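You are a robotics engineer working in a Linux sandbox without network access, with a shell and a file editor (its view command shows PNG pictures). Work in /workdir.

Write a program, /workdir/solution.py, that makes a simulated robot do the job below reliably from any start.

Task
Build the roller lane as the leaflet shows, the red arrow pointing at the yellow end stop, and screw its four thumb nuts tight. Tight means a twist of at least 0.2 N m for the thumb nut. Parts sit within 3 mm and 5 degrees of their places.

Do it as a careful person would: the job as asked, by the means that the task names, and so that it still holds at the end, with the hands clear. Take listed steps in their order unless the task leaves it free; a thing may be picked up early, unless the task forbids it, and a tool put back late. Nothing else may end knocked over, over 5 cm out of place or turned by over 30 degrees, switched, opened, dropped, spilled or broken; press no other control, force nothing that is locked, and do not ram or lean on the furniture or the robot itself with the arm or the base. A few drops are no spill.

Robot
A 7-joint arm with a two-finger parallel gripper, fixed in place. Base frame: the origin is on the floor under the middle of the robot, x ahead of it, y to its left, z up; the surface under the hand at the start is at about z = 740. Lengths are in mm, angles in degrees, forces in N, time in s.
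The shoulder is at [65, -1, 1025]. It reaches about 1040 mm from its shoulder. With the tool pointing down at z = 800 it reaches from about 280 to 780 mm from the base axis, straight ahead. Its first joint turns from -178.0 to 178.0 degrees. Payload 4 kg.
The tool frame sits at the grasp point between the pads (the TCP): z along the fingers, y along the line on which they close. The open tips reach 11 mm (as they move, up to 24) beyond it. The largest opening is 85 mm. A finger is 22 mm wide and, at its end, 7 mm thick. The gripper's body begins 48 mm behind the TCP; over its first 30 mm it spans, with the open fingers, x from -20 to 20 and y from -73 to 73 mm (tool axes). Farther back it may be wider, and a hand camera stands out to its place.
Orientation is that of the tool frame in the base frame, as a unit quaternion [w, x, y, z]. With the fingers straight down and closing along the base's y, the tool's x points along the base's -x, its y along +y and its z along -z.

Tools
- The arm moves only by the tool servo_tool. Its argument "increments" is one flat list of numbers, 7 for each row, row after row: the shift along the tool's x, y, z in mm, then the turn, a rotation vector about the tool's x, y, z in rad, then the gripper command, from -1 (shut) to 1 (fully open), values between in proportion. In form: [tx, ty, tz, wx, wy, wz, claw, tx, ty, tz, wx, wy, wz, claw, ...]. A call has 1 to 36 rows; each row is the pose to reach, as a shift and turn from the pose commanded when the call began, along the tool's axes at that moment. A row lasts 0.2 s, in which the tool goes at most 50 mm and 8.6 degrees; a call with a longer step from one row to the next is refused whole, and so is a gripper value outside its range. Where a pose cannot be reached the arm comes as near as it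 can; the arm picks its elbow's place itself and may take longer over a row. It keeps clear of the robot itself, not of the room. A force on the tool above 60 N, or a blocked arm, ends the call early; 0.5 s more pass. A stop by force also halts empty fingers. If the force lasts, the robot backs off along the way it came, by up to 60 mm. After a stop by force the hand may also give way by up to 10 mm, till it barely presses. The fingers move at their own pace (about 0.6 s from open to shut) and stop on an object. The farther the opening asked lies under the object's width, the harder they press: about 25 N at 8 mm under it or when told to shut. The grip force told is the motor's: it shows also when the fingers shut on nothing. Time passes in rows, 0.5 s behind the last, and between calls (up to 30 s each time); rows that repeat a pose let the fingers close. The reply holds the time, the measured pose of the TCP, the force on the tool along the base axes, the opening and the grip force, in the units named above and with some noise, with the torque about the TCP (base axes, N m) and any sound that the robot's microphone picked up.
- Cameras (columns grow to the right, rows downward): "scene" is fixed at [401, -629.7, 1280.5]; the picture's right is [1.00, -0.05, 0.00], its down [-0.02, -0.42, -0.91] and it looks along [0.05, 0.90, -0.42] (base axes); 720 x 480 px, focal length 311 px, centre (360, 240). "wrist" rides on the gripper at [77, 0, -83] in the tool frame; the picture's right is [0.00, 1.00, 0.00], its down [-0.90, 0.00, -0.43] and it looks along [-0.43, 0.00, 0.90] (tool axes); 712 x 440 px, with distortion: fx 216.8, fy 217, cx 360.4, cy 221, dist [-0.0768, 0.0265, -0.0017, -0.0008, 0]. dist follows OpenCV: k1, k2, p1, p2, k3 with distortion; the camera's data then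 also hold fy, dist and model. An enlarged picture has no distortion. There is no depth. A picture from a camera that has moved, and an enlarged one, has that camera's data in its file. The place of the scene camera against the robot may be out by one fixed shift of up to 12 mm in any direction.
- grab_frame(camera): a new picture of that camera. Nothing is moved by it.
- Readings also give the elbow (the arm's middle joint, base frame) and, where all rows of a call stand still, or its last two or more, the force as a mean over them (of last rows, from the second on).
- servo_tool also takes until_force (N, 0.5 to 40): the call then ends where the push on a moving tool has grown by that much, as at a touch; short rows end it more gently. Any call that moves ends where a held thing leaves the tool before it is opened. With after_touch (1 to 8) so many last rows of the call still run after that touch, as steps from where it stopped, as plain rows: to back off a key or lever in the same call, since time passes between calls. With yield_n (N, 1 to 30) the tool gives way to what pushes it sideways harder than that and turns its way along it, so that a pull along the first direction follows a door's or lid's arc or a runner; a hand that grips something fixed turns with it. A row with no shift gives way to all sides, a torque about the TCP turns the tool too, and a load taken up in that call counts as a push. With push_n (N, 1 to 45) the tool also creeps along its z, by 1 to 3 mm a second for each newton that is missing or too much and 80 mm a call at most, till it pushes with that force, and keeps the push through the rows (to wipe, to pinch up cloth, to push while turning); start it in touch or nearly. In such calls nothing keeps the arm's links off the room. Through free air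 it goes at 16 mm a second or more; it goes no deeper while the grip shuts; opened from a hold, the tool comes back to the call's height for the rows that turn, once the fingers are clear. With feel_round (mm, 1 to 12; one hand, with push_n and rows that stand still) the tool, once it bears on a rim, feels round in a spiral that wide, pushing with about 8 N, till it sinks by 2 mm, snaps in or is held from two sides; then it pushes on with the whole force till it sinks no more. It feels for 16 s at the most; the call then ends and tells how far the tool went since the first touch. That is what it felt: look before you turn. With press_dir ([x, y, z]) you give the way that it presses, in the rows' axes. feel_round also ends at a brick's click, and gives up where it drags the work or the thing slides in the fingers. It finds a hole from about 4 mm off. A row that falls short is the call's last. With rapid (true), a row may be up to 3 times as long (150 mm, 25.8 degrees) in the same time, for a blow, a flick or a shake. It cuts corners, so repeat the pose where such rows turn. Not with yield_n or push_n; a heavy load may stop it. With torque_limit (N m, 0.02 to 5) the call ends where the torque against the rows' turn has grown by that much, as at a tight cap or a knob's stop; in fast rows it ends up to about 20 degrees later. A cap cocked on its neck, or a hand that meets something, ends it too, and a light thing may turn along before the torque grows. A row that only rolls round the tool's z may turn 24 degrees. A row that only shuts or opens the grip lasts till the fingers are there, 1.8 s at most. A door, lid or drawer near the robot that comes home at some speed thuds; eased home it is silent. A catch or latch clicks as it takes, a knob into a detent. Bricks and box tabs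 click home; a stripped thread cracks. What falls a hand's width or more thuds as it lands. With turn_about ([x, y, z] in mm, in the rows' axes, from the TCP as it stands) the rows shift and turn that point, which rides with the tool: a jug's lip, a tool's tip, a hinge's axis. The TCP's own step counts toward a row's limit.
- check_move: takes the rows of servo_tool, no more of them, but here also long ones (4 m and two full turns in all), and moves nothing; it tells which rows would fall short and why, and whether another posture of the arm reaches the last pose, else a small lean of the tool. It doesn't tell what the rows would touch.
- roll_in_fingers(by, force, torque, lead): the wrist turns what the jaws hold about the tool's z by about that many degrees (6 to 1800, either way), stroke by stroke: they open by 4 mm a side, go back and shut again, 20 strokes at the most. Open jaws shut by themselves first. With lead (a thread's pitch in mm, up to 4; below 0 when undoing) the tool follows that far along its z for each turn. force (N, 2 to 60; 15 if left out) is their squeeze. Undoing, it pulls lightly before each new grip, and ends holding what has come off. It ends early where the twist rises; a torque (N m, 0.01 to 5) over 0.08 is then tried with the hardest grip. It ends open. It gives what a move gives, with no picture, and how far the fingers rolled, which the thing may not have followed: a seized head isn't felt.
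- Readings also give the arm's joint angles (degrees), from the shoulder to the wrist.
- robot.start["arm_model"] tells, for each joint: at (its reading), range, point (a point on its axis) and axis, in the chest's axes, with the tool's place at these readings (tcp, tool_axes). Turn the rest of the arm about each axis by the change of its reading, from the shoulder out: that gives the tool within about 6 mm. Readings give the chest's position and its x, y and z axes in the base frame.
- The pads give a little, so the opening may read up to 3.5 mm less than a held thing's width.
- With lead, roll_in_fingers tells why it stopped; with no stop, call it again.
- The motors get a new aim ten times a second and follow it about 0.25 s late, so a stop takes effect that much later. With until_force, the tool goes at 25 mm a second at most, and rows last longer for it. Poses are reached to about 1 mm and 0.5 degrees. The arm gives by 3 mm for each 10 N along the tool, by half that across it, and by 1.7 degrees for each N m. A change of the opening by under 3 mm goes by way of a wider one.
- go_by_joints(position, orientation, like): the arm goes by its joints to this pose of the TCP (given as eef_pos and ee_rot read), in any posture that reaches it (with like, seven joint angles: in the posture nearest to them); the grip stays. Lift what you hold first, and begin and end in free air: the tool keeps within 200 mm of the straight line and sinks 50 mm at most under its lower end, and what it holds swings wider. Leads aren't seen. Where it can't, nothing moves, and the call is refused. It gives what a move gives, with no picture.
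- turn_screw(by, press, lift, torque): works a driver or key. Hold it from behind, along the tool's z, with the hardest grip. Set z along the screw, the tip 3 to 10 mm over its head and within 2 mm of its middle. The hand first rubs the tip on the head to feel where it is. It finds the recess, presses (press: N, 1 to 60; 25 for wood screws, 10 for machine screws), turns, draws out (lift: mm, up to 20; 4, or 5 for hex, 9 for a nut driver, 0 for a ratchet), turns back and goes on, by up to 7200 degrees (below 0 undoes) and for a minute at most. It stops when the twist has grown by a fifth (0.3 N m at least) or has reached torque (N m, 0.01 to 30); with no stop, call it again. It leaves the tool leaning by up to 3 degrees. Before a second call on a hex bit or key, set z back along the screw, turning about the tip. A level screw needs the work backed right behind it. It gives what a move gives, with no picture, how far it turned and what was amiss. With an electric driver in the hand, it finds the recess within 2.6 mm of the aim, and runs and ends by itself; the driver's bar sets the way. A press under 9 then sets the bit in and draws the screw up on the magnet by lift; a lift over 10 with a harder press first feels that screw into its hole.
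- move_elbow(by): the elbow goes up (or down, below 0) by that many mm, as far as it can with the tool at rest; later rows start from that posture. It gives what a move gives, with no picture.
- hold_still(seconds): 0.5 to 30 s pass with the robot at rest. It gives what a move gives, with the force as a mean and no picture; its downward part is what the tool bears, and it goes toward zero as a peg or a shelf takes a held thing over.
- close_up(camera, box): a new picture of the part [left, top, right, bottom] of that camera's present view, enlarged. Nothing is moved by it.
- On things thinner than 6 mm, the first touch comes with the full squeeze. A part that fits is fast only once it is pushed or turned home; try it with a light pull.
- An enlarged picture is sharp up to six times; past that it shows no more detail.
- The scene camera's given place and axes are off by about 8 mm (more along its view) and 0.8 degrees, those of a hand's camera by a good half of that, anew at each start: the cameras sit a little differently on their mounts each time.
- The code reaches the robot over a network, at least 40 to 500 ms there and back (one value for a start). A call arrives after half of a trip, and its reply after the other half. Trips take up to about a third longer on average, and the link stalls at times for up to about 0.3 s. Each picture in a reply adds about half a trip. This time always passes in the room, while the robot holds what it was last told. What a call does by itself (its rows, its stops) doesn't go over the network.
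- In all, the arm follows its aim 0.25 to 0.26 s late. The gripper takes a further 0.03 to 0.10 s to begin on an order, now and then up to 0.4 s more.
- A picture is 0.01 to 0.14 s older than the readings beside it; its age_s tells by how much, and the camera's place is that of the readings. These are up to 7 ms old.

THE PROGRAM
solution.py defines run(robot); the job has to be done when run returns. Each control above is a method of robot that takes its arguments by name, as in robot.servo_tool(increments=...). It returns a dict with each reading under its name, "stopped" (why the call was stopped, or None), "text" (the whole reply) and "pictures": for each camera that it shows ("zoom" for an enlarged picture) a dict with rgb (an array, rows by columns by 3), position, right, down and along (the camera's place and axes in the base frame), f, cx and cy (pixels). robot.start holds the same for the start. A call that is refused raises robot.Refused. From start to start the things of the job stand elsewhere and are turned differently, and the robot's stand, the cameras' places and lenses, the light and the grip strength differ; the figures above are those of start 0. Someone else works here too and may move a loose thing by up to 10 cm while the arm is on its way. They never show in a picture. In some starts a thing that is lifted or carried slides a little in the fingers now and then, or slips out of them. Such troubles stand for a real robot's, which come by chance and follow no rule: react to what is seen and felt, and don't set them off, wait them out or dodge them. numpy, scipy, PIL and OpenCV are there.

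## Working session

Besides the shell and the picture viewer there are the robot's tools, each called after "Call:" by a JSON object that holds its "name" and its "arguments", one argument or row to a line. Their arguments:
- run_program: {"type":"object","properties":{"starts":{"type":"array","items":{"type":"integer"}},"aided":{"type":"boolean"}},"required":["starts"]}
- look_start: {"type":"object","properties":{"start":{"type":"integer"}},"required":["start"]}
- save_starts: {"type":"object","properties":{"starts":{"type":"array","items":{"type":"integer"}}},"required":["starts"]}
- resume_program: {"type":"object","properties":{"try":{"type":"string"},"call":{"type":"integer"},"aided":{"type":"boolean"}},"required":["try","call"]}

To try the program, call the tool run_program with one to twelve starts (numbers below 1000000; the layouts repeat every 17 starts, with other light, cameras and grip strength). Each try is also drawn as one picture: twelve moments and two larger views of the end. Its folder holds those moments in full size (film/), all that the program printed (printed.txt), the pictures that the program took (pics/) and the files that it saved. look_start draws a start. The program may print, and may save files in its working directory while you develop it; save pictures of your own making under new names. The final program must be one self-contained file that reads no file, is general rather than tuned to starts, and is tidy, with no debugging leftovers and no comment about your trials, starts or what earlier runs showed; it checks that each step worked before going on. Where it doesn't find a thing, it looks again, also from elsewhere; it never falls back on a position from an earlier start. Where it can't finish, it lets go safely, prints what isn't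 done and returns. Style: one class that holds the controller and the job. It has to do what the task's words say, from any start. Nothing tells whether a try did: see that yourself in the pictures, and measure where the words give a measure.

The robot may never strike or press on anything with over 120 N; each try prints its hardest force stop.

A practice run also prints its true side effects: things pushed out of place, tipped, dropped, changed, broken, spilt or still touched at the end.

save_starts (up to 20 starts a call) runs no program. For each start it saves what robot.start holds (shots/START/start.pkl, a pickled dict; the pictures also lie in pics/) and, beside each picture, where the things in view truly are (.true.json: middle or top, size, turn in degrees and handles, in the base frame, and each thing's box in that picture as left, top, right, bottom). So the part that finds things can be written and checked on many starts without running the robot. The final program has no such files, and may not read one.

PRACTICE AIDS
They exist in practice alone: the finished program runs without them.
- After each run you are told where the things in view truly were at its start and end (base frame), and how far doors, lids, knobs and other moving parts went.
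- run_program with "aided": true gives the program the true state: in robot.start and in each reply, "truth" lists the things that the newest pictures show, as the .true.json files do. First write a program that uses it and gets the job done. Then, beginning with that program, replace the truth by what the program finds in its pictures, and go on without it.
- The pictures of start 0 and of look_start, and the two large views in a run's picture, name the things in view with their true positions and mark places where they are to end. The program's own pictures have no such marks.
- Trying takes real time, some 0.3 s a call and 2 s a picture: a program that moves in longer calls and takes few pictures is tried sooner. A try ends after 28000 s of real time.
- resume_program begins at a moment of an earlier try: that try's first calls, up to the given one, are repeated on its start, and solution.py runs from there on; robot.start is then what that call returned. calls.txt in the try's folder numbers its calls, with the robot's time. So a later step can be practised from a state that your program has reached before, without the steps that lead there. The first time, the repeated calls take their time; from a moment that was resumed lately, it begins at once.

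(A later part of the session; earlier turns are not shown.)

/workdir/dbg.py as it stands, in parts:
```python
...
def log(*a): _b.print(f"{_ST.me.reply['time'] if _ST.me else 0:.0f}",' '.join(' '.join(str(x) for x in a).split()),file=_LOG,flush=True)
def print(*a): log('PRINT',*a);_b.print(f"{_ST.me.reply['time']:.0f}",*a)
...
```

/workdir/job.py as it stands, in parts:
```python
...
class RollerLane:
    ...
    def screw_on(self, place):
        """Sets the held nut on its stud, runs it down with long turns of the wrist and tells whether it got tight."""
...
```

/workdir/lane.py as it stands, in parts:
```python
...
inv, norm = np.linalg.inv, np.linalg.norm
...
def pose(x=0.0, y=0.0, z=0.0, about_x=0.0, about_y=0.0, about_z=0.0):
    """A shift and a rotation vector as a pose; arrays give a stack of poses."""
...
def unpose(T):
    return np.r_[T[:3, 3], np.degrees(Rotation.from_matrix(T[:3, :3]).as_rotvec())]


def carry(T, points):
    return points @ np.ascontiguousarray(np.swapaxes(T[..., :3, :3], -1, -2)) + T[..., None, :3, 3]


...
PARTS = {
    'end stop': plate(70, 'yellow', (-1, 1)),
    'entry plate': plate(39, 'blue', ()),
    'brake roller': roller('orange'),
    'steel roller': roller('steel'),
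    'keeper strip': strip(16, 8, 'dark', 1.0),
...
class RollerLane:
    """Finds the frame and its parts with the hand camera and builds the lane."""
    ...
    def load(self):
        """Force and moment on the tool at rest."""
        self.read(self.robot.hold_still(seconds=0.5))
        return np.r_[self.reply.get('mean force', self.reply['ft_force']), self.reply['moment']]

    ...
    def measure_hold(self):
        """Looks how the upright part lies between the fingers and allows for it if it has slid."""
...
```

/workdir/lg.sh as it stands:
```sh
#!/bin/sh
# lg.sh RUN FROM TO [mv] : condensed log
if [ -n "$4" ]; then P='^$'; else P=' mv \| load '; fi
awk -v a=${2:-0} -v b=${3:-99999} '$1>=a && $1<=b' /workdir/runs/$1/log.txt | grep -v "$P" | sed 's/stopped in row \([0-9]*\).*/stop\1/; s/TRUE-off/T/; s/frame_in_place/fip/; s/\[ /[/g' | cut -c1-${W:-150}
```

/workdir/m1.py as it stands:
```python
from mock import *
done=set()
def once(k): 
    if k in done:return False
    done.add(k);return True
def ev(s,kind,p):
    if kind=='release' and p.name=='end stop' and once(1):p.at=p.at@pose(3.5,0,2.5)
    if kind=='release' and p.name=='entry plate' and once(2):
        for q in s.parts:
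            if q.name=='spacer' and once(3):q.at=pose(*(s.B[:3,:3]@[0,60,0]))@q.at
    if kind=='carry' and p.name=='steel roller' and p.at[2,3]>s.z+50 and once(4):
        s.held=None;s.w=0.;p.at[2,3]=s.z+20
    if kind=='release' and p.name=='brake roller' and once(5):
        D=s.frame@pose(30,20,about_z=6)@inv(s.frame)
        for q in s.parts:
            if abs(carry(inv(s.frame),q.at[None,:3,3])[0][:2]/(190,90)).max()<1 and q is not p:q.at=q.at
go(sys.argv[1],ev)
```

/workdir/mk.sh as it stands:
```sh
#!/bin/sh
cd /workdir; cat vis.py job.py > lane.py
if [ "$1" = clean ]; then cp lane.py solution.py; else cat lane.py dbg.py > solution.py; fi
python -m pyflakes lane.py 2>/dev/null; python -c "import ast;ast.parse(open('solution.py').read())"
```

```bash
cd /workdir && grep -v ' mv \| load ' /tmp/mock/011_start5/log.txt | cut -c1-170 | sed -n '1,24p'; grep -A8 'PICK guide' /tmp/mock/011_start5/log.txt | grep -v ' mv ' | head -3; grep -e 'hold' -e screwed -e END /tmp/mock/011_start5/log.txt | tail -12
```

```text
1 swing [ 2. 13. 0. 85. -0. 83. 178.] [ 2. -7. 0. 119. 0. 37. -0.]
42 calibrate True 0.5996941828551836 [ 0.6 -1. 1.1 0.3 -0.2 0.2] [-0. -0. 0.] [464.2 252.5 739.8 0. 0. -44.9] None
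42 parts 4 11s 186 {'end': [[159, 614]], 'ent': [[893, -59]], 'bra': [[658, -19], [737, 108]], 'ste': [[683, 24], [710, 66], [594, -131], [764, 150]], 'kee': [[301, 444],
42 PICK end stop call 44
46 locate [46] 0.69 1.00 [159.1 615. 739.8 52.9] moved [0.6 0.2 0. 0.2]
46 plan (180, 0, 0) 1
48 locate [46, 48] 0.69 0.96 [159. 615.1 739.8 53. ] moved [0. 0.1 0. 0. ]
59 frame_in_place 54 True 0.61 [ 0.2 -0. 0. ]
60 hold 56 0.63 w 5.5
66 lowered [0] [-0. 0. -2.5 -0. 0. -0. ] 4s
73 seen 69 8 0.65
73 off [ 3.3 -0.1 0.1 0. 0.1 0. ]
73 plan (180, 0, 0) 11
85 frame_in_place 76 True 0.61 [ 0.2 -0. 0. ]
86 hold 78 0.66 w 5.5
91 lowered [0] [-0. 0. -2.5 0. -0. -0. ] 4s
96 seen 87 4 0.67
96 off [ 0.2 0.1 -1.8 0. -0.2 -0. ]
96 PICK entry plate call 87
99 locate [89] 0.71 1.00 [893.9 -57.9 739.8 41. ] moved [ 1.2 -0.2 0. -0.4]
99 plan (180, 30, 8) 25
101 locate [89, 91] 0.72 1.00 [893.9 -57.8 739.8 41. ] moved [0.1 0.1 0. 0. ]
113 frame_in_place 97 True 0.69 [-0.2 -0. -0.1]
114 hold 99 0.45 w 5.5
489 PICK guide rail call 420
493 locate [422] 0.78 1.00 [207. 485. 751.8 44. ] moved [-0.1 0.3 0. 0.1]
493 plan (180, 0, 0) 1
478 hold 411 0.78 w 15.5
505 hold 432 0.80 ('APPLIED', array([ 0. , -0. , 3.9, 0. , -0. , 0. ])) w 21.5
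534 hold 457 0.73 w 21.5
573 hold 491 0.81 w 26.5
716 screwed True [220, 220, 220, 220, 220, 220, 220, 220, 220, 220, 94]
731 hold 569 0.80 w 26.5
874 screwed True [220, 220, 220, 220, 220, 220, 220, 220, 220, 220, 94]
889 hold 647 0.82 w 26.5
1030 screwed True [220, 220, 220, 220, 220, 220, 220, 220, 220, 220, 94]
1045 hold 725 0.80 w 26.5
1186 screwed True [220, 220, 220, 220, 220, 220, 220, 220, 220, 220, 94]
1191 END 794 231 cpu 45
```

```bash
cd /workdir && cat > b7.py <<'E'
from lane import *
import pickle,re,sys,vt
np.set_printoptions(precision=1,suppress=True)
class R:
    start=pickle.load(open('shots/3/start.pkl','rb'));Refused=KeyError
def mid(thing,at):
    lo=np.min([m-h for m,h,_ in thing.solids],0);hi=np.max([m+h for m,h,_ in thing.solids],0);return carry(at,((lo+hi)/2)[None])[0]
n=0
for r in sys.argv[1:]:
  for l in open(f'runs/{r}/log.txt'):
    m=re.match(r'\d+ hold (\d+)',l)
    if not m:continue
    v=vt.lv(r,int(m[1]));me=RollerLane(R);name,at=v.held;me.tool=v.tool;me.width=v.width
    w=v.tool@at;up=(inv(v.tool)@w)[:3,2];pitch=-np.degrees(np.arctan2(up[0],-up[2]))
    pads=v.tool@pose(about_y=-pitch)
    if abs(pads[2,2])<.99:pitch=-pitch
    me.held=Record(name=name,thing=PARTS[name],at=at,pitch=pitch);me.look_at=lambda *a:v;me.measure_hold();n+=1
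    c=mid(PARTS[name],w);T=[x for x in vt.th(v,name) if norm(x['centre']-c)<20]
    true=w[:3,:3].T@(T[0]['centre']-c) if T else np.zeros(3);d=unpose(inv(at)@me.held.at);dm=w[:3,:3].T@(mid(PARTS[name],v.tool@me.held.at)-c)
    if norm(d)>.1 or norm(true)>2.4:print(r,m[1],name,round(pitch),'applied',dm,round(d[4],1),'true',true if T else None)
print(n)
E
python b7.py 010_start1 010_start2 010_start3 011_start5 011_start8 011_start13
```

```text
010_start3 250 steel roller 0 applied [ 2.3  0.  -0. ] 0.0 true [ 1.2  0.3 -1.4]
010_start3 440 spacer 0 applied [0.  0.  2.8] -0.0 true [0.  0.6 4.1]
011_start5 86 entry plate 30 applied [-0.  0. -0.] -0.0 true [-0.5  0.1 -3.5]
011_start13 86 entry plate 0 applied [ 0. -0.  0.] -0.0 true [ 0.2 -0.5 -4.9]
011_start13 298 keeper strip 0 applied [ 0. -0.  0.] 0.0 true [ 0.5 -0.4 -2.5]
99
```

```bash
cd /workdir && ./mk.sh
```

```text
(no output)
```

Call:
{"name": "run_program", "arguments": {
  "starts": [102,105,106,107,108,109,111,112,113,114,116,118],
  "aided": true
}}

```text
start 102: the program ran to its end; ended at 1610 s after 953 calls; force stops 0; side effects: none; picture: runs/012_start102/film.png
truly, at the start (base frame, mm): lane frame middle [535.0, 309.0, 787.0], turned -62.0 degrees; steel roller middle [772.0, 110.0, 760.0], turned 43.0 degrees; steel roller middle [661.0, 8.0, 760.0], turned 43.0 degrees; brake roller middle [698.0, 42.0, 760.0], turned 43.0 degrees; steel roller middle [845.0, 177.0, 760.0], turned 43.0 degrees; steel roller middle [735.0, 76.0, 760.0], turned 43.0 degrees; brake roller middle [809.0, 143.0, 760.0], turned 43.0 degrees; end stop middle [97.0, 635.0, 775.0], turned 117.0 degrees; entry plate middle [880.0, -67.0, 759.0], turned -140.0 degrees; spacer middle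 [368.0, 161.0, 751.0], turned 170.0 degrees; spacer middle [207.0, 356.0, 751.0], turned 175.0 degrees; keeper strip middle [326.0, 510.0, 756.0], turned 41.0 degrees; guide rail middle [260.0, 585.0, 758.0], turned 41.0 degrees; spacer middle [467.0, 58.0, 751.0], turned -49.0 degrees; spacer middle [371.0, 213.0, 751.0], turned 6.0 degrees; keeper strip middle [295.0, 546.0, 756.0], turned 41.0 degrees
truly, at the end (base frame, mm): lane frame middle [535.0, 309.0, 787.0], turned -62.0 degrees; steel roller middle [545.0, 290.0, 772.0], turned 118.0 degrees; steel roller middle [481.0, 412.0, 772.0], turned 118.0 degrees; brake roller middle [525.0, 331.0, 772.0], turned 118.0 degrees; steel roller middle [567.0, 249.0, 772.0], turned 118.0 degrees; steel roller middle [505.0, 372.0, 772.0], turned 118.0 degrees; brake roller middle [590.0, 209.0, 772.0], turned 118.0 degrees; end stop middle [614.0, 162.0, 780.0], turned 118.0 degrees; entry plate middle [456.0, 458.0, 764.0], turned -63.0 degrees; spacer middle [537.0, 473.0, 799.0], turned -163.0 degrees; spacer middle [670.0, 220.0, 799.0], turned 143.0 degrees; keeper strip middle [603.0, 346.0, 784.0], turned 118.0 degrees; guide rail middle [604.0, 347.0, 816.0], turned 118.0 degrees; spacer middle [532.0, 147.0, 799.0], turned -81.0 degrees; keeper strip middle [465.0, 274.0, 784.0], turned 118.0 degrees; guide rail middle [465.0, 274.0, 816.0], turned 118.0 degrees
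1308 the thumb nut is not where it was seen
1500 The lane is built and its four nuts are tight.

start 105: the program ran to its end; ended at 1765 s after 933 calls; force stops 0; side effects: none; picture: runs/012_start105/film.png
truly, at the start (base frame, mm): lane frame middle [463.0, -170.0, 787.0], turned 89.0 degrees; steel roller middle [494.0, -490.0, 760.0], turned -7.0 degrees; steel roller middle [345.0, -471.0, 760.0], turned -7.0 degrees; brake roller middle [395.0, -478.0, 760.0], turned -7.0 degrees; steel roller middle [749.0, -464.0, 754.0], turned 20.0 degrees; steel roller middle [444.0, -484.0, 760.0], turned -7.0 degrees; brake roller middle [544.0, -496.0, 760.0], turned -7.0 degrees; end stop middle [381.0, 367.0, 775.0], turned 101.0 degrees; entry plate middle [569.0, -643.0, 759.0], turned -83.0 degrees; spacer middle [273.0, -45.0, 751.0], turned 64.0 degrees; spacer middle [320.0, 171.0, 751.0], turned 104.0 degrees; keeper strip middle [511.0, 115.0, 756.0], turned 6.0 degrees; guide rail middle [500.0, 215.0, 758.0], turned 6.0 degrees; spacer middle [303.0, -1.0, 751.0], turned -154.0 degrees; spacer middle [636.0, -58.0, 751.0], turned 77.0 degrees; keeper strip middle [506.0, 163.0, 756.0], turned 6.0 degrees
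truly, at the end (base frame, mm): lane frame middle [463.0, -170.0, 787.0], turned 89.0 degrees; steel roller middle [465.0, -148.0, 772.0], turned 89.0 degrees; steel roller middle [462.0, -285.0, 772.0], turned 89.0 degrees; brake roller middle [465.0, -55.0, 772.0], turned 89.0 degrees; steel roller middle [465.0, -101.0, 772.0], turned -91.0 degrees; steel roller middle [463.0, -239.0, 772.0], turned 89.0 degrees; brake roller middle [463.0, -193.0, 772.0], turned 89.0 degrees; end stop middle [467.0, -3.0, 780.0], turned 89.0 degrees; entry plate middle [461.0, -338.0, 764.0], turned -91.0 degrees; spacer middle [388.0, -26.0, 799.0], turned 122.0 degrees; keeper strip middle [386.0, -168.0, 784.0], turned -91.0 degrees; guide rail middle [386.0, -168.0, 816.0], turned -91.0 degrees; spacer middle [544.0, -29.0, 799.0], turned 46.0 degrees; keeper strip middle [541.0, -172.0, 784.0], turned -91.0 degrees; guide rail middle [542.0, -172.0, 816.0], turned -91.0 degrees; thumb nut middle [388.0, -25.0, 830.0], turned 160.0 degrees
676 the guide rail does not go in
1632 The lane is built and its four nuts are tight.

start 106: the program ran to its end; ended at 1814 s after 993 calls; force stops 0; side effects: none; picture: runs/012_start106/film.png
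truly, at the start (base frame, mm): lane frame middle [463.0, 16.0, 787.0], turned -89.0 degrees; steel roller middle [566.0, -335.0, 760.0], turned -17.0 degrees; steel roller middle [422.0, -291.0, 760.0], turned -17.0 degrees; brake roller middle [470.0, -306.0, 760.0], turned -17.0 degrees; steel roller middle [661.0, -365.0, 760.0], turned -17.0 degrees; steel roller middle [518.0, -321.0, 760.0], turned -17.0 degrees; brake roller middle [613.0, -350.0, 760.0], turned -17.0 degrees; end stop middle [400.0, 477.0, 775.0], turned 75.0 degrees; entry plate middle [442.0, -502.0, 759.0], turned 88.0 degrees; spacer middle [589.0, -21.0, 751.0], turned 49.0 degrees; spacer middle [346.0, -136.0, 751.0], turned 16.0 degrees; keeper strip middle [481.0, 239.0, 756.0], turned 2.0 degrees; guide rail middle [478.0, 339.0, 758.0], turned 2.0 degrees; spacer middle [319.0, 152.0, 751.0], turned -139.0 degrees; spacer middle [306.0, 97.0, 751.0], turned -49.0 degrees; keeper strip middle [479.0, 287.0, 756.0], turned 2.0 degrees
truly, at the end (base frame, mm): lane frame middle [463.0, 16.0, 787.0], turned -89.0 degrees; steel roller middle [466.0, -53.0, 772.0], turned 91.0 degrees; steel roller middle [463.0, 131.0, 772.0], turned 91.0 degrees; brake roller middle [463.0, 39.0, 772.0], turned 91.0 degrees; steel roller middle [464.0, 85.0, 772.0], turned 91.0 degrees; steel roller middle [464.0, -7.0, 772.0], turned 91.0 degrees; brake roller middle [467.0, -99.0, 772.0], turned 91.0 degrees; end stop middle [467.0, -151.0, 780.0], turned 91.0 degrees; entry plate middle [461.0, 184.0, 764.0], turned 91.0 degrees; spacer middle [387.0, -128.0, 799.0], turned 18.0 degrees; keeper strip middle [541.0, 17.0, 784.0], turned 91.0 degrees; guide rail middle [541.0, 17.0, 816.0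], turned 91.0 degrees; keeper strip middle [384.0, 15.0, 784.0], turned 91.0 degrees; guide rail middle [385.0, 15.0, 816.0], turned 91.0 degrees; thumb nut middle [543.0, -126.0, 830.0], turned 166.0 degrees; thumb nut middle [387.0, -128.0, 830.0], turned -143.0 degrees
289 the steel roller slipped out of the fingers
626 the spacer is not where it was seen
1686 The lane is built and its four nuts are tight.

start 107: the program ran to its end; ended at 1985 s after 880 calls; force stops 0; side effects: none; picture: runs/012_start107/film.png
truly, at the start (base frame, mm): lane frame middle [464.0, 252.0, 787.0], turned -45.0 degrees; steel roller middle [711.0, 66.0, 760.0], turned 57.0 degrees; steel roller middle [595.0, -130.0, 754.0], turned -134.0 degrees; brake roller middle [658.0, -18.0, 760.0], turned 57.0 degrees; steel roller middle [765.0, 150.0, 760.0], turned 57.0 degrees; steel roller middle [684.0, 24.0, 760.0], turned 57.0 degrees; brake roller middle [738.0, 108.0, 760.0], turned 57.0 degrees; end stop middle [159.0, 615.0, 775.0], turned -37.0 degrees; entry plate middle [894.0, -57.0, 759.0], turned -49.0 degrees; spacer middle [6.0, 512.0, 751.0], turned 104.0 degrees; spacer middle [514.0, 451.0, 751.0], turned 35.0 degrees; keeper strip middle [301.0, 444.0, 756.0], turned 45.0 degrees; guide rail middle [207.0, 485.0, 758.0], turned 44.0 degrees; spacer middle [549.0, 341.0, 751.0], turned -49.0 degrees; spacer middle [663.0, 258.0, 751.0], turned -157.0 degrees; keeper strip middle [267.0, 478.0, 756.0], turned 45.0 degrees
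truly, at the end (base frame, mm): lane frame middle [464.0, 252.0, 787.0], turned -45.0 degrees; steel roller middle [514.0, 204.0, 772.0], turned 135.0 degrees; steel roller middle [383.0, 335.0, 772.0], turned -45.0 degrees; brake roller middle [448.0, 268.0, 772.0], turned 135.0 degrees; steel roller middle [417.0, 301.0, 772.0], turned 135.0 degrees; steel roller middle [481.0, 236.0, 772.0], turned 135.0 degrees; brake roller middle [545.0, 170.0, 772.0], turned 135.0 degrees; end stop middle [582.0, 134.0, 780.0], turned -45.0 degrees; entry plate middle [346.0, 371.0, 764.0], turned 135.0 degrees; spacer middle [417.0, 408.0, 799.0], turned 59.0 degrees; keeper strip middle [519.0, 307.0, 784.0], turned -45.0 degrees; guide rail middle [519.0, 306.0, 816.0], turned -45.0 degrees; spacer middle [619.0, 206.0, 799.0], turned -34.0 degrees; spacer middle [509.0, 96.0, 799.0], turned -173.0 degrees; keeper strip middle [409.0, 196.0, 784.0], turned -45.0 degrees; guide rail middle [408.0, 197.0, 816.0], turned -45.0 degrees
163 the entry plate is not where it was seen
1846 The lane is built and its four nuts are tight.

start 108: the program ran to its end; ended at 1005 s after 609 calls; force stops 0; side effects: none; picture: runs/012_start108/film.png
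truly, at the start (base frame, mm): lane frame middle [477.0, 367.0, 787.0], turned -44.0 degrees; steel roller middle [705.0, 189.0, 760.0], turned 45.0 degrees; steel roller middle [598.0, 82.0, 760.0], turned 45.0 degrees; brake roller middle [634.0, 118.0, 760.0], turned 45.0 degrees; steel roller middle [775.0, 259.0, 760.0], turned 45.0 degrees; steel roller middle [669.0, 153.0, 760.0], turned 45.0 degrees; brake roller middle [740.0, 224.0, 760.0], turned 45.0 degrees; end stop middle [-1.0, 696.0, 775.0], turned -152.0 degrees; entry plate middle [868.0, 67.0, 759.0], turned -156.0 degrees; spacer middle [327.0, 274.0, 751.0], turned -121.0 degrees; spacer middle [374.0, 296.0, 751.0], turned 138.0 degrees; keeper strip middle [273.0, 583.0, 756.0], turned 44.0 degrees; guide rail middle [548.0, 498.0, 746.0], turned -46.0 degrees; spacer middle [240.0, 422.0, 751.0], turned 150.0 degrees; spacer middle [416.0, 664.0, 751.0], turned 107.0 degrees; keeper strip middle [240.0, 618.0, 756.0], turned 44.0 degrees
truly, at the end (base frame, mm): lane frame middle [477.0, 367.0, 787.0], turned -44.0 degrees; steel roller middle [495.0, 353.0, 772.0], turned 135.0 degrees; steel roller middle [396.0, 448.0, 772.0], turned 136.0 degrees; brake roller middle [559.0, 287.0, 772.0], turned 135.0 degrees; steel roller middle [527.0, 319.0, 772.0], turned 136.0 degrees; steel roller middle [428.0, 416.0, 772.0], turned 136.0 degrees; brake roller middle [462.0, 384.0, 772.0], turned 136.0 degrees; end stop middle [598.0, 250.0, 780.0], turned 136.0 degrees; entry plate middle [357.0, 485.0, 764.0], turned -44.0 degrees; spacer middle [429.0, 523.0, 799.0], turned -104.0 degrees; spacer middle [634.0, 323.0, 799.0], turned 151.0 degrees; keeper strip middle [533.0, 424.0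, 784.0], turned -44.0 degrees; guide rail middle [548.0, 498.0, 746.0], turned -46.0 degrees; spacer middle [321.0, 411.0, 799.0], turned 137.0 degrees; spacer middle [526.0, 211.0, 799.0], turned 63.0 degrees; keeper strip middle [423.0, 312.0, 784.0], turned -44.0 degrees
777 the fingers did not get the guide rail
796 the fingers did not get the guide rail
816 the fingers did not get the guide rail
837 the fingers did not get the guide rail
856 the fingers did not get the guide rail
875 the fingers did not get the guide rail
894 the fingers did not get the guide rail
913 the fingers did not get the guide rail
936 the fingers did not get the guide rail
956 the fingers did not get the guide rail
975 the fingers did not get the guide rail
994 the fingers did not get the guide rail
999 Stopped: the guide rail could not be fitted. Not done: guide rail, thumb nut, thumb nut, thumb nut, thumb nut.

start 109: the program ran to its end; ended at 1667 s after 878 calls; force stops 0; side effects: none; picture: runs/012_start109/film.png
truly, at the start (base frame, mm): lane frame middle [391.0, 371.0, 787.0], turned -47.0 degrees; steel roller middle [625.0, 179.0, 760.0], turned 50.0 degrees; steel roller middle [529.0, 64.0, 760.0], turned 50.0 degrees; brake roller middle [561.0, 102.0, 760.0], turned 50.0 degrees; steel roller middle [689.0, 256.0, 760.0], turned 50.0 degrees; steel roller middle [593.0, 141.0, 760.0], turned 50.0 degrees; brake roller middle [657.0, 218.0, 760.0], turned 50.0 degrees; end stop middle [51.0, 741.0, 775.0], turned -67.0 degrees; entry plate middle [783.0, 65.0, 759.0], turned 59.0 degrees; spacer middle [164.0, 413.0, 751.0], turned -130.0 degrees; spacer middle [129.0, 437.0, 751.0], turned 132.0 degrees; keeper strip middle [213.0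, 581.0, 756.0], turned 45.0 degrees; guide rail middle [142.0, 652.0, 758.0], turned 45.0 degrees; spacer middle [90.0, 453.0, 751.0], turned 47.0 degrees; spacer middle [343.0, 592.0, 751.0], turned 31.0 degrees; keeper strip middle [179.0, 615.0, 756.0], turned 45.0 degrees
truly, at the end (base frame, mm): lane frame middle [391.0, 371.0, 787.0], turned -47.0 degrees; steel roller middle [438.0, 322.0, 772.0], turned 133.0 degrees; steel roller middle [313.0, 457.0, 772.0], turned 133.0 degrees; brake roller middle [376.0, 389.0, 772.0], turned 133.0 degrees; steel roller middle [344.0, 423.0, 772.0], turned 133.0 degrees; steel roller middle [406.0, 355.0, 772.0], turned 133.0 degrees; brake roller middle [470.0, 288.0, 772.0], turned 133.0 degrees; end stop middle [505.0, 249.0, 780.0], turned -47.0 degrees; entry plate middle [276.0, 495.0, 764.0], turned 133.0 degrees; spacer middle [350.0, 529.0, 799.0], turned -150.0 degrees; keeper strip middle [448.0, 425.0, 784.0], turned 133.0 degrees; guide rail middle [447.0, 425.0, 816.0], turned 133.0 degrees; spacer middle [545.0, 321.0, 799.0], turned 0.0 degrees; spacer middle [432.0, 214.0, 799.0], turned 9.0 degrees; keeper strip middle [333.0, 319.0, 784.0], turned 133.0 degrees; guide rail middle [334.0, 318.0, 816.0], turned 133.0 degrees
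329 the steel roller slipped out of the fingers
1559 The lane is built and its four nuts are tight.

start 111: the program ran to its end; ended at 1788 s after 918 calls; force stops 0; side effects: none; picture: runs/012_start111/film.png
truly, at the start (base frame, mm): lane frame middle [481.0, -151.0, 787.0], turned -88.0 degrees; steel roller middle [557.0, -496.0, 760.0], turned 4.0 degrees; steel roller middle [408.0, -506.0, 760.0], turned 4.0 degrees; brake roller middle [458.0, -503.0, 760.0], turned 4.0 degrees; steel roller middle [657.0, -489.0, 760.0], turned 4.0 degrees; steel roller middle [507.0, -499.0, 760.0], turned 4.0 degrees; brake roller middle [607.0, -492.0, 760.0], turned 4.0 degrees; end stop middle [531.0, 379.0, 775.0], turned -76.0 degrees; entry plate middle [323.0, -647.0, 759.0], turned 6.0 degrees; spacer middle [606.0, -109.0, 751.0], turned 150.0 degrees; spacer middle [342.0, 21.0, 751.0], turned 84.0 degrees; keeper strip middle [490.0, 125.0, 756.0], turned 3.0 degrees; guide rail middle [484.0, 225.0, 758.0], turned 3.0 degrees; spacer middle [395.0, 63.0, 751.0], turned 16.0 degrees; spacer middle [284.0, -163.0, 751.0], turned -118.0 degrees; keeper strip middle [487.0, 173.0, 756.0], turned 3.0 degrees
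truly, at the end (base frame, mm): lane frame middle [481.0, -152.0, 787.0], turned -88.0 degrees; steel roller middle [484.0, -175.0, 772.0], turned 92.0 degrees; steel roller middle [476.0, -36.0, 772.0], turned 92.0 degrees; brake roller middle [481.0, -129.0, 772.0], turned 92.0 degrees; steel roller middle [485.0, -221.0, 772.0], turned 92.0 degrees; steel roller middle [479.0, -83.0, 772.0], turned 93.0 degrees; brake roller middle [485.0, -267.0, 772.0], turned 92.0 degrees; end stop middle [489.0, -319.0, 780.0], turned -88.0 degrees; entry plate middle [475.0, 16.0, 764.0], turned 92.0 degrees; spacer middle [554.0, -6.0, 799.0], turned 86.0 degrees; keeper strip middle [559.0, -149.0, 784.0], turned -88.0 degrees; guide rail middle [560.0, -148.0, 816.0], turned -88.0 degrees; spacer middle [565.0, -292.0, 799.0], turned -176.0 degrees; keeper strip middle [404.0, -155.0, 784.0], turned -88.0 degrees; guide rail middle [404.0, -155.0, 816.0], turned -88.0 degrees; thumb nut middle [409.0, -298.0, 830.0], turned 95.0 degrees
1642 The lane is built and its four nuts are tight.

start 112: the program ran to its end; ended at 1626 s after 877 calls; force stops 0; side effects: none; picture: runs/012_start112/film.png
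truly, at the start (base frame, mm): lane frame middle [471.0, -54.0, 787.0], turned -89.0 degrees; steel roller middle [472.0, -358.0, 760.0], turned 13.0 degrees; steel roller middle [326.0, -392.0, 760.0], turned 13.0 degrees; brake roller middle [375.0, -381.0, 760.0], turned 13.0 degrees; steel roller middle [728.0, -342.0, 754.0], turned -143.0 degrees; steel roller middle [424.0, -369.0, 760.0], turned 13.0 degrees; brake roller middle [521.0, -347.0, 760.0], turned 13.0 degrees; end stop middle [568.0, 434.0, 775.0], turned 94.0 degrees; entry plate middle [406.0, -577.0, 759.0], turned 161.0 degrees; spacer middle [607.0, 168.0, 751.0], turned 111.0 degrees; spacer middle [349.0, 144.0, 751.0], turned 21.0 degrees; keeper strip middle [456.0, 221.0, 756.0], turned 2.0 degrees; guide rail middle [452.0, 320.0, 758.0], turned 2.0 degrees; spacer middle [273.0, 211.0, 751.0], turned -124.0 degrees; spacer middle [326.0, 93.0, 751.0], turned 118.0 degrees; keeper strip middle [454.0, 269.0, 756.0], turned 2.0 degrees
truly, at the end (base frame, mm): lane frame middle [471.0, -54.0, 787.0], turned -89.0 degrees; steel roller middle [471.0, -77.0, 772.0], turned 91.0 degrees; steel roller middle [470.0, 62.0, 772.0], turned 91.0 degrees; brake roller middle [471.0, -31.0, 772.0], turned 91.0 degrees; steel roller middle [474.0, -123.0, 772.0], turned -89.0 degrees; steel roller middle [471.0, 15.0, 772.0], turned 91.0 degrees; brake roller middle [474.0, -169.0, 772.0], turned 91.0 degrees; end stop middle [474.0, -222.0, 780.0], turned 91.0 degrees; entry plate middle [469.0, 114.0, 764.0], turned -89.0 degrees; spacer middle [395.0, -198.0, 799.0], turned 21.0 degrees; keeper strip middle [549.0, -53.0, 784.0], turned -89.0 degrees; guide rail middle [549.0, -53.0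, 816.0], turned -89.0 degrees; keeper strip middle [393.0, -55.0, 784.0], turned -89.0 degrees; guide rail middle [393.0, -56.0, 816.0], turned -89.0 degrees; thumb nut middle [395.0, -198.0, 830.0], turned -112.0 degrees; thumb nut middle [551.0, -196.0, 830.0], turned -39.0 degrees
1492 The lane is built and its four nuts are tight.

start 113: the program ran to its end; ended at 1701 s after 842 calls; force stops 0; side effects: none; picture: runs/012_start113/film.png
truly, at the start (base frame, mm): lane frame middle [358.0, 358.0, 787.0], turned -45.0 degrees; steel roller middle [627.0, 147.0, 760.0], turned 40.0 degrees; steel roller middle [512.0, 50.0, 760.0], turned 40.0 degrees; brake roller middle [551.0, 82.0, 760.0], turned 40.0 degrees; steel roller middle [704.0, 211.0, 760.0], turned 40.0 degrees; steel roller middle [589.0, 115.0, 760.0], turned 40.0 degrees; brake roller middle [665.0, 179.0, 760.0], turned 40.0 degrees; end stop middle [-14.0, 741.0, 775.0], turned -31.0 degrees; entry plate middle [762.0, 8.0, 759.0], turned 117.0 degrees; spacer middle [216.0, 318.0, 751.0], turned 161.0 degrees; spacer middle [196.0, 352.0, 751.0], turned 167.0 degrees; keeper strip middle [187.0, 589.0, 756.0], turned 47.0 degrees; guide rail middle [114.0, 657.0, 758.0], turned 47.0 degrees; spacer middle [399.0, 497.0, 751.0], turned 69.0 degrees; spacer middle [101.0, 447.0, 751.0], turned -145.0 degrees; keeper strip middle [152.0, 621.0, 756.0], turned 47.0 degrees
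truly, at the end (base frame, mm): lane frame middle [358.0, 359.0, 787.0], turned -45.0 degrees; steel roller middle [409.0, 312.0, 772.0], turned 135.0 degrees; steel roller middle [278.0, 442.0, 772.0], turned 135.0 degrees; brake roller middle [343.0, 376.0, 772.0], turned 135.0 degrees; steel roller middle [311.0, 409.0, 772.0], turned 135.0 degrees; steel roller middle [377.0, 344.0, 772.0], turned 135.0 degrees; brake roller middle [440.0, 278.0, 772.0], turned 135.0 degrees; end stop middle [478.0, 241.0, 780.0], turned -45.0 degrees; entry plate middle [240.0, 478.0, 764.0], turned 135.0 degrees; spacer middle [404.0, 203.0, 799.0], turned 152.0 degrees; keeper strip middle [413.0, 414.0, 784.0], turned 135.0 degrees; guide rail middle [413.0, 415.0, 816.0], turned 135.0 degrees; keeper strip middle [304.0, 304.0, 784.0], turned 135.0 degrees; guide rail middle [304.0, 304.0, 816.0], turned 135.0 degrees; thumb nut middle [405.0, 202.0, 830.0], turned -134.0 degrees; thumb nut middle [515.0, 313.0, 830.0], turned 94.0 degrees
1627 The lane is built and its four nuts are tight.

start 114: the program ran to its end; ended at 1689 s after 851 calls; force stops 0; side effects: none; picture: runs/012_start114/film.png
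truly, at the start (base frame, mm): lane frame middle [361.0, 382.0, 787.0], turned -46.0 degrees; steel roller middle [651.0, 183.0, 760.0], turned 50.0 degrees; steel roller middle [554.0, 69.0, 760.0], turned 50.0 degrees; brake roller middle [586.0, 107.0, 760.0], turned 50.0 degrees; steel roller middle [716.0, 259.0, 760.0], turned 50.0 degrees; steel roller middle [619.0, 145.0, 760.0], turned 50.0 degrees; brake roller middle [683.0, 221.0, 760.0], turned 50.0 degrees; end stop middle [-80.0, 693.0, 775.0], turned -69.0 degrees; entry plate middle [797.0, 34.0, 759.0], turned -84.0 degrees; spacer middle [-31.0, 499.0, 751.0], turned 2.0 degrees; spacer middle [159.0, 418.0, 751.0], turned -95.0 degrees; keeper strip middle [197.0, 548.0, 756.0], turned 42.0 degrees; guide rail middle [130.0, 623.0, 758.0], turned 42.0 degrees; spacer middle [202.0, 324.0, 751.0], turned 125.0 degrees; spacer middle [368.0, 213.0, 751.0], turned -48.0 degrees; keeper strip middle [165.0, 584.0, 756.0], turned 42.0 degrees
truly, at the end (base frame, mm): lane frame middle [361.0, 383.0, 787.0], turned -46.0 degrees; steel roller middle [378.0, 367.0, 772.0], turned 134.0 degrees; steel roller middle [282.0, 467.0, 772.0], turned 134.0 degrees; brake roller middle [441.0, 300.0, 772.0], turned 134.0 degrees; steel roller middle [409.0, 333.0, 772.0], turned 134.0 degrees; steel roller middle [315.0, 433.0, 772.0], turned 134.0 degrees; brake roller middle [346.0, 400.0, 772.0], turned 134.0 degrees; end stop middle [478.0, 263.0, 780.0], turned -46.0 degrees; entry plate middle [246.0, 505.0, 764.0], turned -46.0 degrees; keeper strip middle [417.0, 438.0, 784.0], turned 134.0 degrees; guide rail middle [418.0, 437.0, 816.0], turned 134.0 degrees; spacer middle [404.0, 226.0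, 799.0], turned -64.0 degrees; keeper strip middle [305.0, 329.0, 784.0], turned 134.0 degrees; guide rail middle [305.0, 329.0, 816.0], turned 134.0 degrees; thumb nut middle [318.0, 540.0, 830.0], turned 126.0 degrees; thumb nut middle [404.0, 226.0, 830.0], turned 57.0 degrees
1575 The lane is built and its four nuts are tight.

start 116: the program ran to its end; ended at 1510 s after 874 calls; force stops 0; side effects: none; picture: runs/012_start116/film.png
truly, at the start (base frame, mm): lane frame middle [453.0, -119.0, 787.0], turned -91.0 degrees; steel roller middle [489.0, -415.0, 760.0], turned 6.0 degrees; steel roller middle [340.0, -432.0, 760.0], turned 6.0 degrees; brake roller middle [389.0, -426.0, 760.0], turned 6.0 degrees; steel roller middle [588.0, -405.0, 760.0], turned 6.0 degrees; steel roller middle [439.0, -421.0, 760.0], turned 6.0 degrees; brake roller middle [539.0, -410.0, 760.0], turned 6.0 degrees; end stop middle [395.0, 377.0, 775.0], turned -89.0 degrees; entry plate middle [455.0, -679.0, 759.0], turned 121.0 degrees; spacer middle [597.0, 81.0, 751.0], turned -124.0 degrees; spacer middle [318.0, -236.0, 751.0], turned 90.0 degrees; keeper strip middle [433.0, 161.0, 756.0], turned 0.0 degrees; guide rail middle [493.0, 459.0, 746.0], turned 169.0 degrees; spacer middle [603.0, 27.0, 751.0], turned 49.0 degrees; spacer middle [609.0, -211.0, 751.0], turned 111.0 degrees; keeper strip middle [434.0, 209.0, 756.0], turned 0.0 degrees
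truly, at the end (base frame, mm): lane frame middle [453.0, -119.0, 787.0], turned -91.0 degrees; steel roller middle [453.0, -188.0, 772.0], turned 89.0 degrees; steel roller middle [455.0, -4.0, 772.0], turned 89.0 degrees; brake roller middle [454.0, -95.0, 772.0], turned 89.0 degrees; steel roller middle [456.0, -50.0, 772.0], turned 89.0 degrees; steel roller middle [454.0, -141.0, 772.0], turned 89.0 degrees; brake roller middle [452.0, -234.0, 772.0], turned 89.0 degrees; end stop middle [450.0, -286.0, 780.0], turned -91.0 degrees; entry plate middle [455.0, 49.0, 764.0], turned -91.0 degrees; keeper strip middle [531.0, -120.0, 784.0], turned -91.0 degrees; guide rail middle [375.0, -117.0, 816.0], turned 89.0 degrees; spacer middle [529.0, -263.0, 799.0], turned -42.0 degrees; spacer middle [373.0, -261.0, 799.0], turned 82.0 degrees; keeper strip middle [375.0, -118.0, 784.0], turned -91.0 degrees; guide rail middle [531.0, -120.0, 816.0], turned -91.0 degrees; thumb nut middle [372.0, -260.0, 830.0], turned -175.0 degrees
1389 The lane is built and its four nuts are tight.

start 118: the program ran to its end; ended at 1869 s after 914 calls; force stops 0; side effects: none; picture: runs/012_start118/film.png
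truly, at the start (base frame, mm): lane frame middle [415.0, 390.0, 787.0], turned -35.0 degrees; steel roller middle [690.0, 218.0, 760.0], turned 46.0 degrees; steel roller middle [585.0, 111.0, 760.0], turned 46.0 degrees; brake roller middle [620.0, 147.0, 760.0], turned 46.0 degrees; steel roller middle [760.0, 289.0, 760.0], turned 46.0 degrees; steel roller middle [655.0, 182.0, 760.0], turned 46.0 degrees; brake roller middle [725.0, 254.0, 760.0], turned 46.0 degrees; end stop middle [-25.0, 744.0, 775.0], turned -166.0 degrees; entry plate middle [760.0, -5.0, 759.0], turned -141.0 degrees; spacer middle [129.0, 432.0, 751.0], turned -71.0 degrees; spacer middle [218.0, 513.0, 751.0], turned 32.0 degrees; keeper strip middle [228.0, 614.0, 756.0], turned 45.0 degrees; guide rail middle [158.0, 685.0, 758.0], turned 45.0 degrees; spacer middle [259.0, 570.0, 751.0], turned -44.0 degrees; spacer middle [167.0, 466.0, 751.0], turned 177.0 degrees; keeper strip middle [194.0, 648.0, 756.0], turned 45.0 degrees
truly, at the end (base frame, mm): lane frame middle [414.0, 390.0, 787.0], turned -35.0 degrees; steel roller middle [433.0, 377.0, 772.0], turned 145.0 degrees; steel roller middle [321.0, 457.0, 772.0], turned 145.0 degrees; brake roller middle [396.0, 402.0, 772.0], turned 145.0 degrees; steel roller middle [471.0, 349.0, 772.0], turned 145.0 degrees; steel roller middle [358.0, 429.0, 772.0], turned 145.0 degrees; brake roller middle [509.0, 323.0, 772.0], turned 145.0 degrees; end stop middle [552.0, 293.0, 780.0], turned 145.0 degrees; entry plate middle [277.0, 487.0, 764.0], turned -35.0 degrees; spacer middle [342.0, 536.0, 799.0], turned -76.0 degrees; keeper strip middle [460.0, 453.0, 784.0], turned -35.0 degrees; guide rail middle [460.0, 453.0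, 816.0], turned -35.0 degrees; spacer middle [486.0, 243.0, 799.0], turned -75.0 degrees; spacer middle [576.0, 371.0, 799.0], turned 173.0 degrees; keeper strip middle [369.0, 325.0, 784.0], turned -35.0 degrees; guide rail middle [369.0, 325.0, 816.0], turned -35.0 degrees
706 the spacer is not where it was seen
1717 The lane is built and its four nuts are tight.
```

```bash
cd /workdir
W=170 ./lg.sh 012_start108 760 800 mv; for r in runs/012_*; do echo "$r $(grep END $r/log.txt)"; grep -h -e NUTCHECK $r/log.txt | cut -c1-140 | head -4; done | head -70
```

```text
761 mv 3 [563.6 393.4 861.8] miss [1. -0.4 -0.4 0.1 -0.3 0.1] True F [0.4, -0.2, 0.0] [0.01, -0.01, 0.0] w 30.4 [48 54 14 57 -1 69 -84]
763 mv 3 [564.2 393.1 902.2] miss [-1. 0.2 0. 0. -0.1 0. ] True F [0.5, 0.6, 0.0] [0.0, 0.0, -0.01] w 70.5 [48 52 14 54 -1 75 -84]
764 mv 2 [563.6 393.5 952.1] miss [-0.4 0. -0.2 0. -0. 0. ] True F [0.6, -0.7, -0.6] [-0.01, -0.02, 0.02] w 70.5 [48 50 14 48 -1 82 -83]
764 seen 442 4 0.76 T [-41.5 64. -69.5] tilt 0
764 PICK guide rail call 442
766 mv 3 [581.7 466. 916.3] miss [-1.4 1.3 0.3 -0.3 -0. -0.3] True F [0.4, 0.1, 0.3] [-0.01, 0.0, 0.01] w 70.5 [43 67 10 16 -9 97 -86]
766 locate [444] 0.83 1.00 [548.4 498.6 739.5 134.1] moved [0.6 1.2 0. -0.1] T [-0.2 0.6 0.5] tilt 0
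766 plan (0, 0, 0) 59
768 mv 4 [580.3 465.5 811.3] miss [0.1 -0.1 2.5 0.1 0.3 0.1] True F [-0.2, -1.1, 0.0] [0.0, -0.01, 0.01] w 34.4 [44 68 9 34 -9 78 -85]
768 locate [444, 446] 0.84 1.00 [548.3 498.5 739.5 134.1] moved [0. 0.1 0. 0. ] T [-0.2 0.6 0.5] tilt 0
770 mv 1 [580.3 465.5 794.3] miss [0.7 -0. -0.9 -0.3 -0. -0.4] True F [-1.1, -0.2, 0.5] [-0.02, 0.01, 0.0] w 34.4 [44 69 9 34 -9 78 -84]
771 mv 1 [580.3 465.5 794.3] miss [0.9 -0.5 -0.3 0.2 -0.2 0.1] True F [0.3, 0.0, -0.1] [-0.01, -0.02, 0.02] w 34.4 [44 69 9 35 -9 76 -85]
772 mv 1 [580.3 465.5 794.3] miss [0.8 -0.5 -0.1 0.2 -0.2 0.1] True F [0.6, 0.4, -0.4] [-0.01, 0.03, 0.0] w 34.4 [44 69 9 35 -9 76 -85]
772 ! servo_tool stop6
774 mv 6 [580.3 465.5 766.3] miss [-0.5 -1.6 -12. -0.5 -0. 0.1] False F [1.6, 2.7, -1.0] [-0.14, 0.07, 0.04] w 33.6 [44 71 9 34 -9 77 -85]
777 mv 2 [580.3 465.5 811.3] miss [0.2 1.5 -0.1 0.2 0.3 0.1] True F [0.4, 0.3, 0.0] [0.02, 0.0, 0.0] w 34.4 [44 67 9 35 -9 78 -85]
777 PRINT the fingers did not get the guide rail
779 mv 3 [579.7 464.7 885.5] miss [0. 0.1 -1.9 0.1 0.2 -0. ] True F [0.1, 1.1, 0.5] [-0.02, -0.01, 0.0] w 34.4 [44 65 10 26 -8 89 -86]
779 look_around [550. 499.] ()
782 mv 13 [513. 461.9 979.5] miss [-1.3 0.5 1. 0. 0.3 -0. ] True F [-0.9, -0.7, 0.3] [-0.04, 0.01, -0.03] w 85.1 [41 39 -8 66 6 60 -4]
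782 parts 455 0s 262 {'gui': [[549, 499]], 'thu': [[473, 172], [295, 366], [435, 237], [501, 112]]}
782 PICK guide rail call 457
788 mv 13 [580.6 465.6 916.3] miss [0.4 -0. 0. -0.1 0. -0. ] True F [1.0, 0.2, -0.9] [0.01, 0.01, 0.03] w 70.3 [43 67 9 17 -8 97 -86]
788 locate [459] 0.83 1.00 [548.5 498.3 739.5 134.1] moved [-0.1 0.2 0. -0. ] T [0.1 0.6 0.5] tilt 0
788 plan (0, 0, 0) 59
790 mv 4 [580.5 465.3 811.3] miss [1.2 0.4 -1.1 -0.1 0. -0.1] True F [-0.3, 0.2, 0.9] [0.0, -0.03, -0.02] w 34.6 [44 68 8 34 -8 79 -85]
790 locate [459, 461] 0.83 1.00 [548.3 498.4 739.5 134.1] moved [0.2 0.2 0. -0. ] T [-0.1 0.5 0.5] tilt 0
792 mv 2 [580.3 465.3 794.3] miss [-0.7 -0.1 0.7 -0.1 0. -0.1] True F [-0.2, -0.4, 0.5] [-0.02, -0.06, -0.01] w 34.6 [44 69 8 35 -8 77 -85]
792 ! servo_tool stop5
794 mv 6 [580.3 465.3 766.3] miss [-1.5 -1.2 -14.4 -0.3 0.1 -0.1] False F [1.7, 0.8, 0.0] [-0.05, 0.04, 0.0] w 34.2 [44 70 8 34 -8 76 -85]
796 mv 2 [580.3 465.3 811.3] miss [0.6 2.2 -0.4 0.4 -0.2 0.2] True F [0.2, -1.1, 0.3] [0.0, -0.01, 0.0] w 34.3 [44 67 8 36 -8 77 -85]
796 PRINT the fingers did not get the guide rail
798 mv 3 [579.1 463.4 885.6] miss [0.2 0.6 -0.2 -0. -0. -0. ] True F [0.2, -0.7, 0.2] [-0.01, -0.02, 0.0] w 34.3 [43 64 9 28 -8 88 -86]
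798 look_around [549. 499.] ()
runs/012_start102 1610 END 953 263 cpu 45
1518 NUTCHECK [(np.float64(0.2), np.float64(0.21)), (np.float64(1.6), np.float64(0.19)), (np.float64(2.2), np.float64(0.23))]
1536 NUTCHECK [(np.float64(0.6), np.float64(0.13)), (np.float64(1.9), np.float64(0.1)), (np.float64(2.8), np.float64(0.24))]
1572 NUTCHECK [(np.float64(0.4), np.float64(-0.03)), (np.float64(1.3), np.float64(0.03)), (np.float64(2.3), np.float64(0.16)), (np.float64(3
1607 NUTCHECK [(np.float64(1.0), np.float64(0.04)), (np.float64(2.0), np.float64(-0.15)), (np.float64(2.9), np.float64(0.03)), (np.float64(3
runs/012_start105 1765 END 933 242 cpu 51
1670 NUTCHECK [(np.float64(1.0), np.float64(0.0)), (np.float64(1.8), np.float64(0.11)), (np.float64(2.9), np.float64(0.12)), (np.float64(4.0
1689 NUTCHECK [(np.float64(0.8), np.float64(0.06)), (np.float64(1.8), np.float64(0.07)), (np.float64(2.7), np.float64(0.21)), (np.float64(3.
1724 NUTCHECK [(np.float64(1.0), np.float64(-0.07)), (np.float64(1.8), np.float64(-0.02)), (np.float64(2.7), np.float64(0.02)), (np.float64(
1761 NUTCHECK [(np.float64(1.0), np.float64(0.1)), (np.float64(1.9), np.float64(0.13)), (np.float64(2.9), np.float64(0.03)), (np.float64(4.0
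runs/012_start106 1814 END 993 257 cpu 52
1723 NUTCHECK [(np.float64(0.7), np.float64(0.13)), (np.float64(1.5), np.float64(0.05)), (np.float64(2.5), np.float64(0.01)), (np.float64(3.
1750 NUTCHECK [(np.float64(1.0), np.float64(0.1)), (np.float64(1.8), np.float64(0.07)), (np.float64(2.7), np.float64(0.08)), (np.float64(3.5
1771 NUTCHECK [(np.float64(0.9), np.float64(0.17)), (np.float64(1.7), np.float64(0.13)), (np.float64(3.1), np.float64(0.13)), (np.float64(3.
1810 NUTCHECK [(np.float64(0.8), np.float64(0.15)), (np.float64(1.6), np.float64(0.13)), (np.float64(2.7), np.float64(0.18)), (np.float64(3.
runs/012_start107 1985 END 880 256 cpu 51
1888 NUTCHECK [(np.float64(1.1), np.float64(0.07)), (np.float64(1.8), np.float64(0.18)), (np.float64(2.8), np.float64(0.07)), (np.float64(3.
1909 NUTCHECK [(np.float64(0.6), np.float64(0.21)), (np.float64(1.4), np.float64(0.11)), (np.float64(2.5), np.float64(0.24))]
1931 NUTCHECK [(np.float64(1.0), np.float64(0.07)), (np.float64(2.0), np.float64(0.13)), (np.float64(2.8), np.float64(0.23))]
1980 NUTCHECK [(np.float64(1.0), np.float64(0.12)), (np.float64(1.7), np.float64(0.18)), (np.float64(2.7), np.float64(0.09)), (np.float64(3.
runs/012_start108 1005 END 609 262 cpu 50
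runs/012_start109 1667 END 878 237 cpu 44
1571 NUTCHECK [(np.float64(0.8), np.float64(0.26))]
1608 NUTCHECK [(np.float64(1.0), np.float64(0.1)), (np.float64(1.7), np.float64(0.06)), (np.float64(2.9), np.float64(0.11)), (np.float64(3.8
1632 NUTCHECK [(np.float64(0.9), np.float64(0.05)), (np.float64(1.9), np.float64(0.08)), (np.float64(2.8), np.float64(0.19)), (np.float64(3.
1663 NUTCHECK [(np.float64(1.3), np.float64(0.07)), (np.float64(2.4), np.float64(0.05)), (np.float64(3.1), np.float64(0.04)), (np.float64(4.
runs/012_start111 1787 END 918 227 cpu 46
1683 NUTCHECK [(np.float64(0.7), np.float64(0.01)), (np.float64(1.8), np.float64(0.04)), (np.float64(2.9), np.float64(0.0)), (np.float64(3.8
1722 NUTCHECK [(np.float64(0.8), np.float64(0.03)), (np.float64(1.7), np.float64(0.0)), (np.float64(2.7), np.float64(-0.07)), (np.float64(3.
1743 NUTCHECK [(np.float64(1.0), np.float64(-0.02)), (np.float64(1.8), np.float64(0.2)), (np.float64(2.7), np.float64(0.07)), (np.float64(4.
1784 NUTCHECK [(np.float64(0.9), np.float64(-0.02)), (np.float64(1.7), np.float64(-0.01)), (np.float64(2.5), np.float64(0.01)), (np.float64(
runs/012_start112 1626 END 877 255 cpu 48
1516 NUTCHECK [(np.float64(0.7), np.float64(0.12)), (np.float64(1.7), np.float64(0.06)), (np.float64(2.9), np.float64(0.04)), (np.float64(3.
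1551 NUTCHECK [(np.float64(0.6), np.float64(0.15)), (np.float64(1.6), np.float64(0.11)), (np.float64(2.6), np.float64(0.05)), (np.float64(3.
1585 NUTCHECK [(np.float64(1.1), np.float64(0.14)), (np.float64(2.1), np.float64(0.12)), (np.float64(2.9), np.float64(0.05)), (np.float64(4.
1622 NUTCHECK [(np.float64(0.7), np.float64(0.01)), (np.float64(1.5), np.float64(0.15)), (np.float64(2.7), np.float64(0.01)), (np.float64(3.
runs/012_start113 1701 END 842 260 cpu 47
1642 NUTCHECK [(np.float64(0.8), np.float64(0.23))]
1669 NUTCHECK [(np.float64(0.8), np.float64(0.19)), (np.float64(1.7), np.float64(0.13)), (np.float64(2.6), np.float64(0.15)), (np.float64(3.
1682 NUTCHECK [(np.float64(0.6), np.float64(0.33))]
1697 NUTCHECK [(np.float64(0.7), np.float64(0.36))]
runs/012_start114 1689 END 850 241 cpu 46
1616 NUTCHECK [(np.float64(0.6), np.float64(0.12)), (np.float64(1.6), np.float64(-0.06)), (np.float64(2.3), np.float64(0.09)), (np.float64(3
1636 NUTCHECK [(np.float64(0.4), np.float64(0.16)), (np.float64(1.3), np.float64(0.09)), (np.float64(2.3), np.float64(0.29))]
1667 NUTCHECK [(np.float64(0.7), np.float64(0.01)), (np.float64(1.9), np.float64(0.09)), (np.float64(2.7), np.float64(0.14)), (np.float64(3.
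1685 NUTCHECK [(np.float64(0.8), np.float64(0.19)), (np.float64(1.6), np.float64(0.15)), (np.float64(2.7), np.float64(0.27))]
runs/012_start116 1510 END 874 242 cpu 44
1402 NUTCHECK [(np.float64(0.6), np.float64(0.23))]
1436 NUTCHECK [(np.float64(0.5), np.float64(0.05)), (np.float64(1.5), np.float64(0.15)), (np.float64(2.4), np.float64(0.05)), (np.float64(3.
1471 NUTCHECK [(np.float64(0.7), np.float64(-0.08)), (np.float64(1.8), np.float64(0.16)), (np.float64(2.5), np.float64(-0.01)), (np.float64(
1506 NUTCHECK [(np.float64(0.9), np.float64(0.11)), (np.float64(1.6), np.float64(0.13)), (np.float64(2.5), np.float64(0.16)), (np.float64(3.
runs/012_start118 1869 END 914 266 cpu 55
1763 NUTCHECK [(np.float64(0.8), np.float64(0.05)), (np.float64(1.9), np.float64(0.03)), (np.float64(2.8), np.float64(0.13)), (np.float64(4.
1809 NUTCHECK [(np.float64(0.5), np.float64(0.0)), (np.float64(1.4), np.float64(0.05)), (np.float64(2.6), np.float64(0.1)), (np.float64(3.7)
1851 NUTCHECK [(np.float64(0.8), np.float64(0.08)), (np.float64(1.7), np.float64(0.11)), (np.float64(2.8), np.float64(0.05)), (np.float64(3.
1865 NUTCHECK [(np.float64(0.7), np.float64(0.28))]
```

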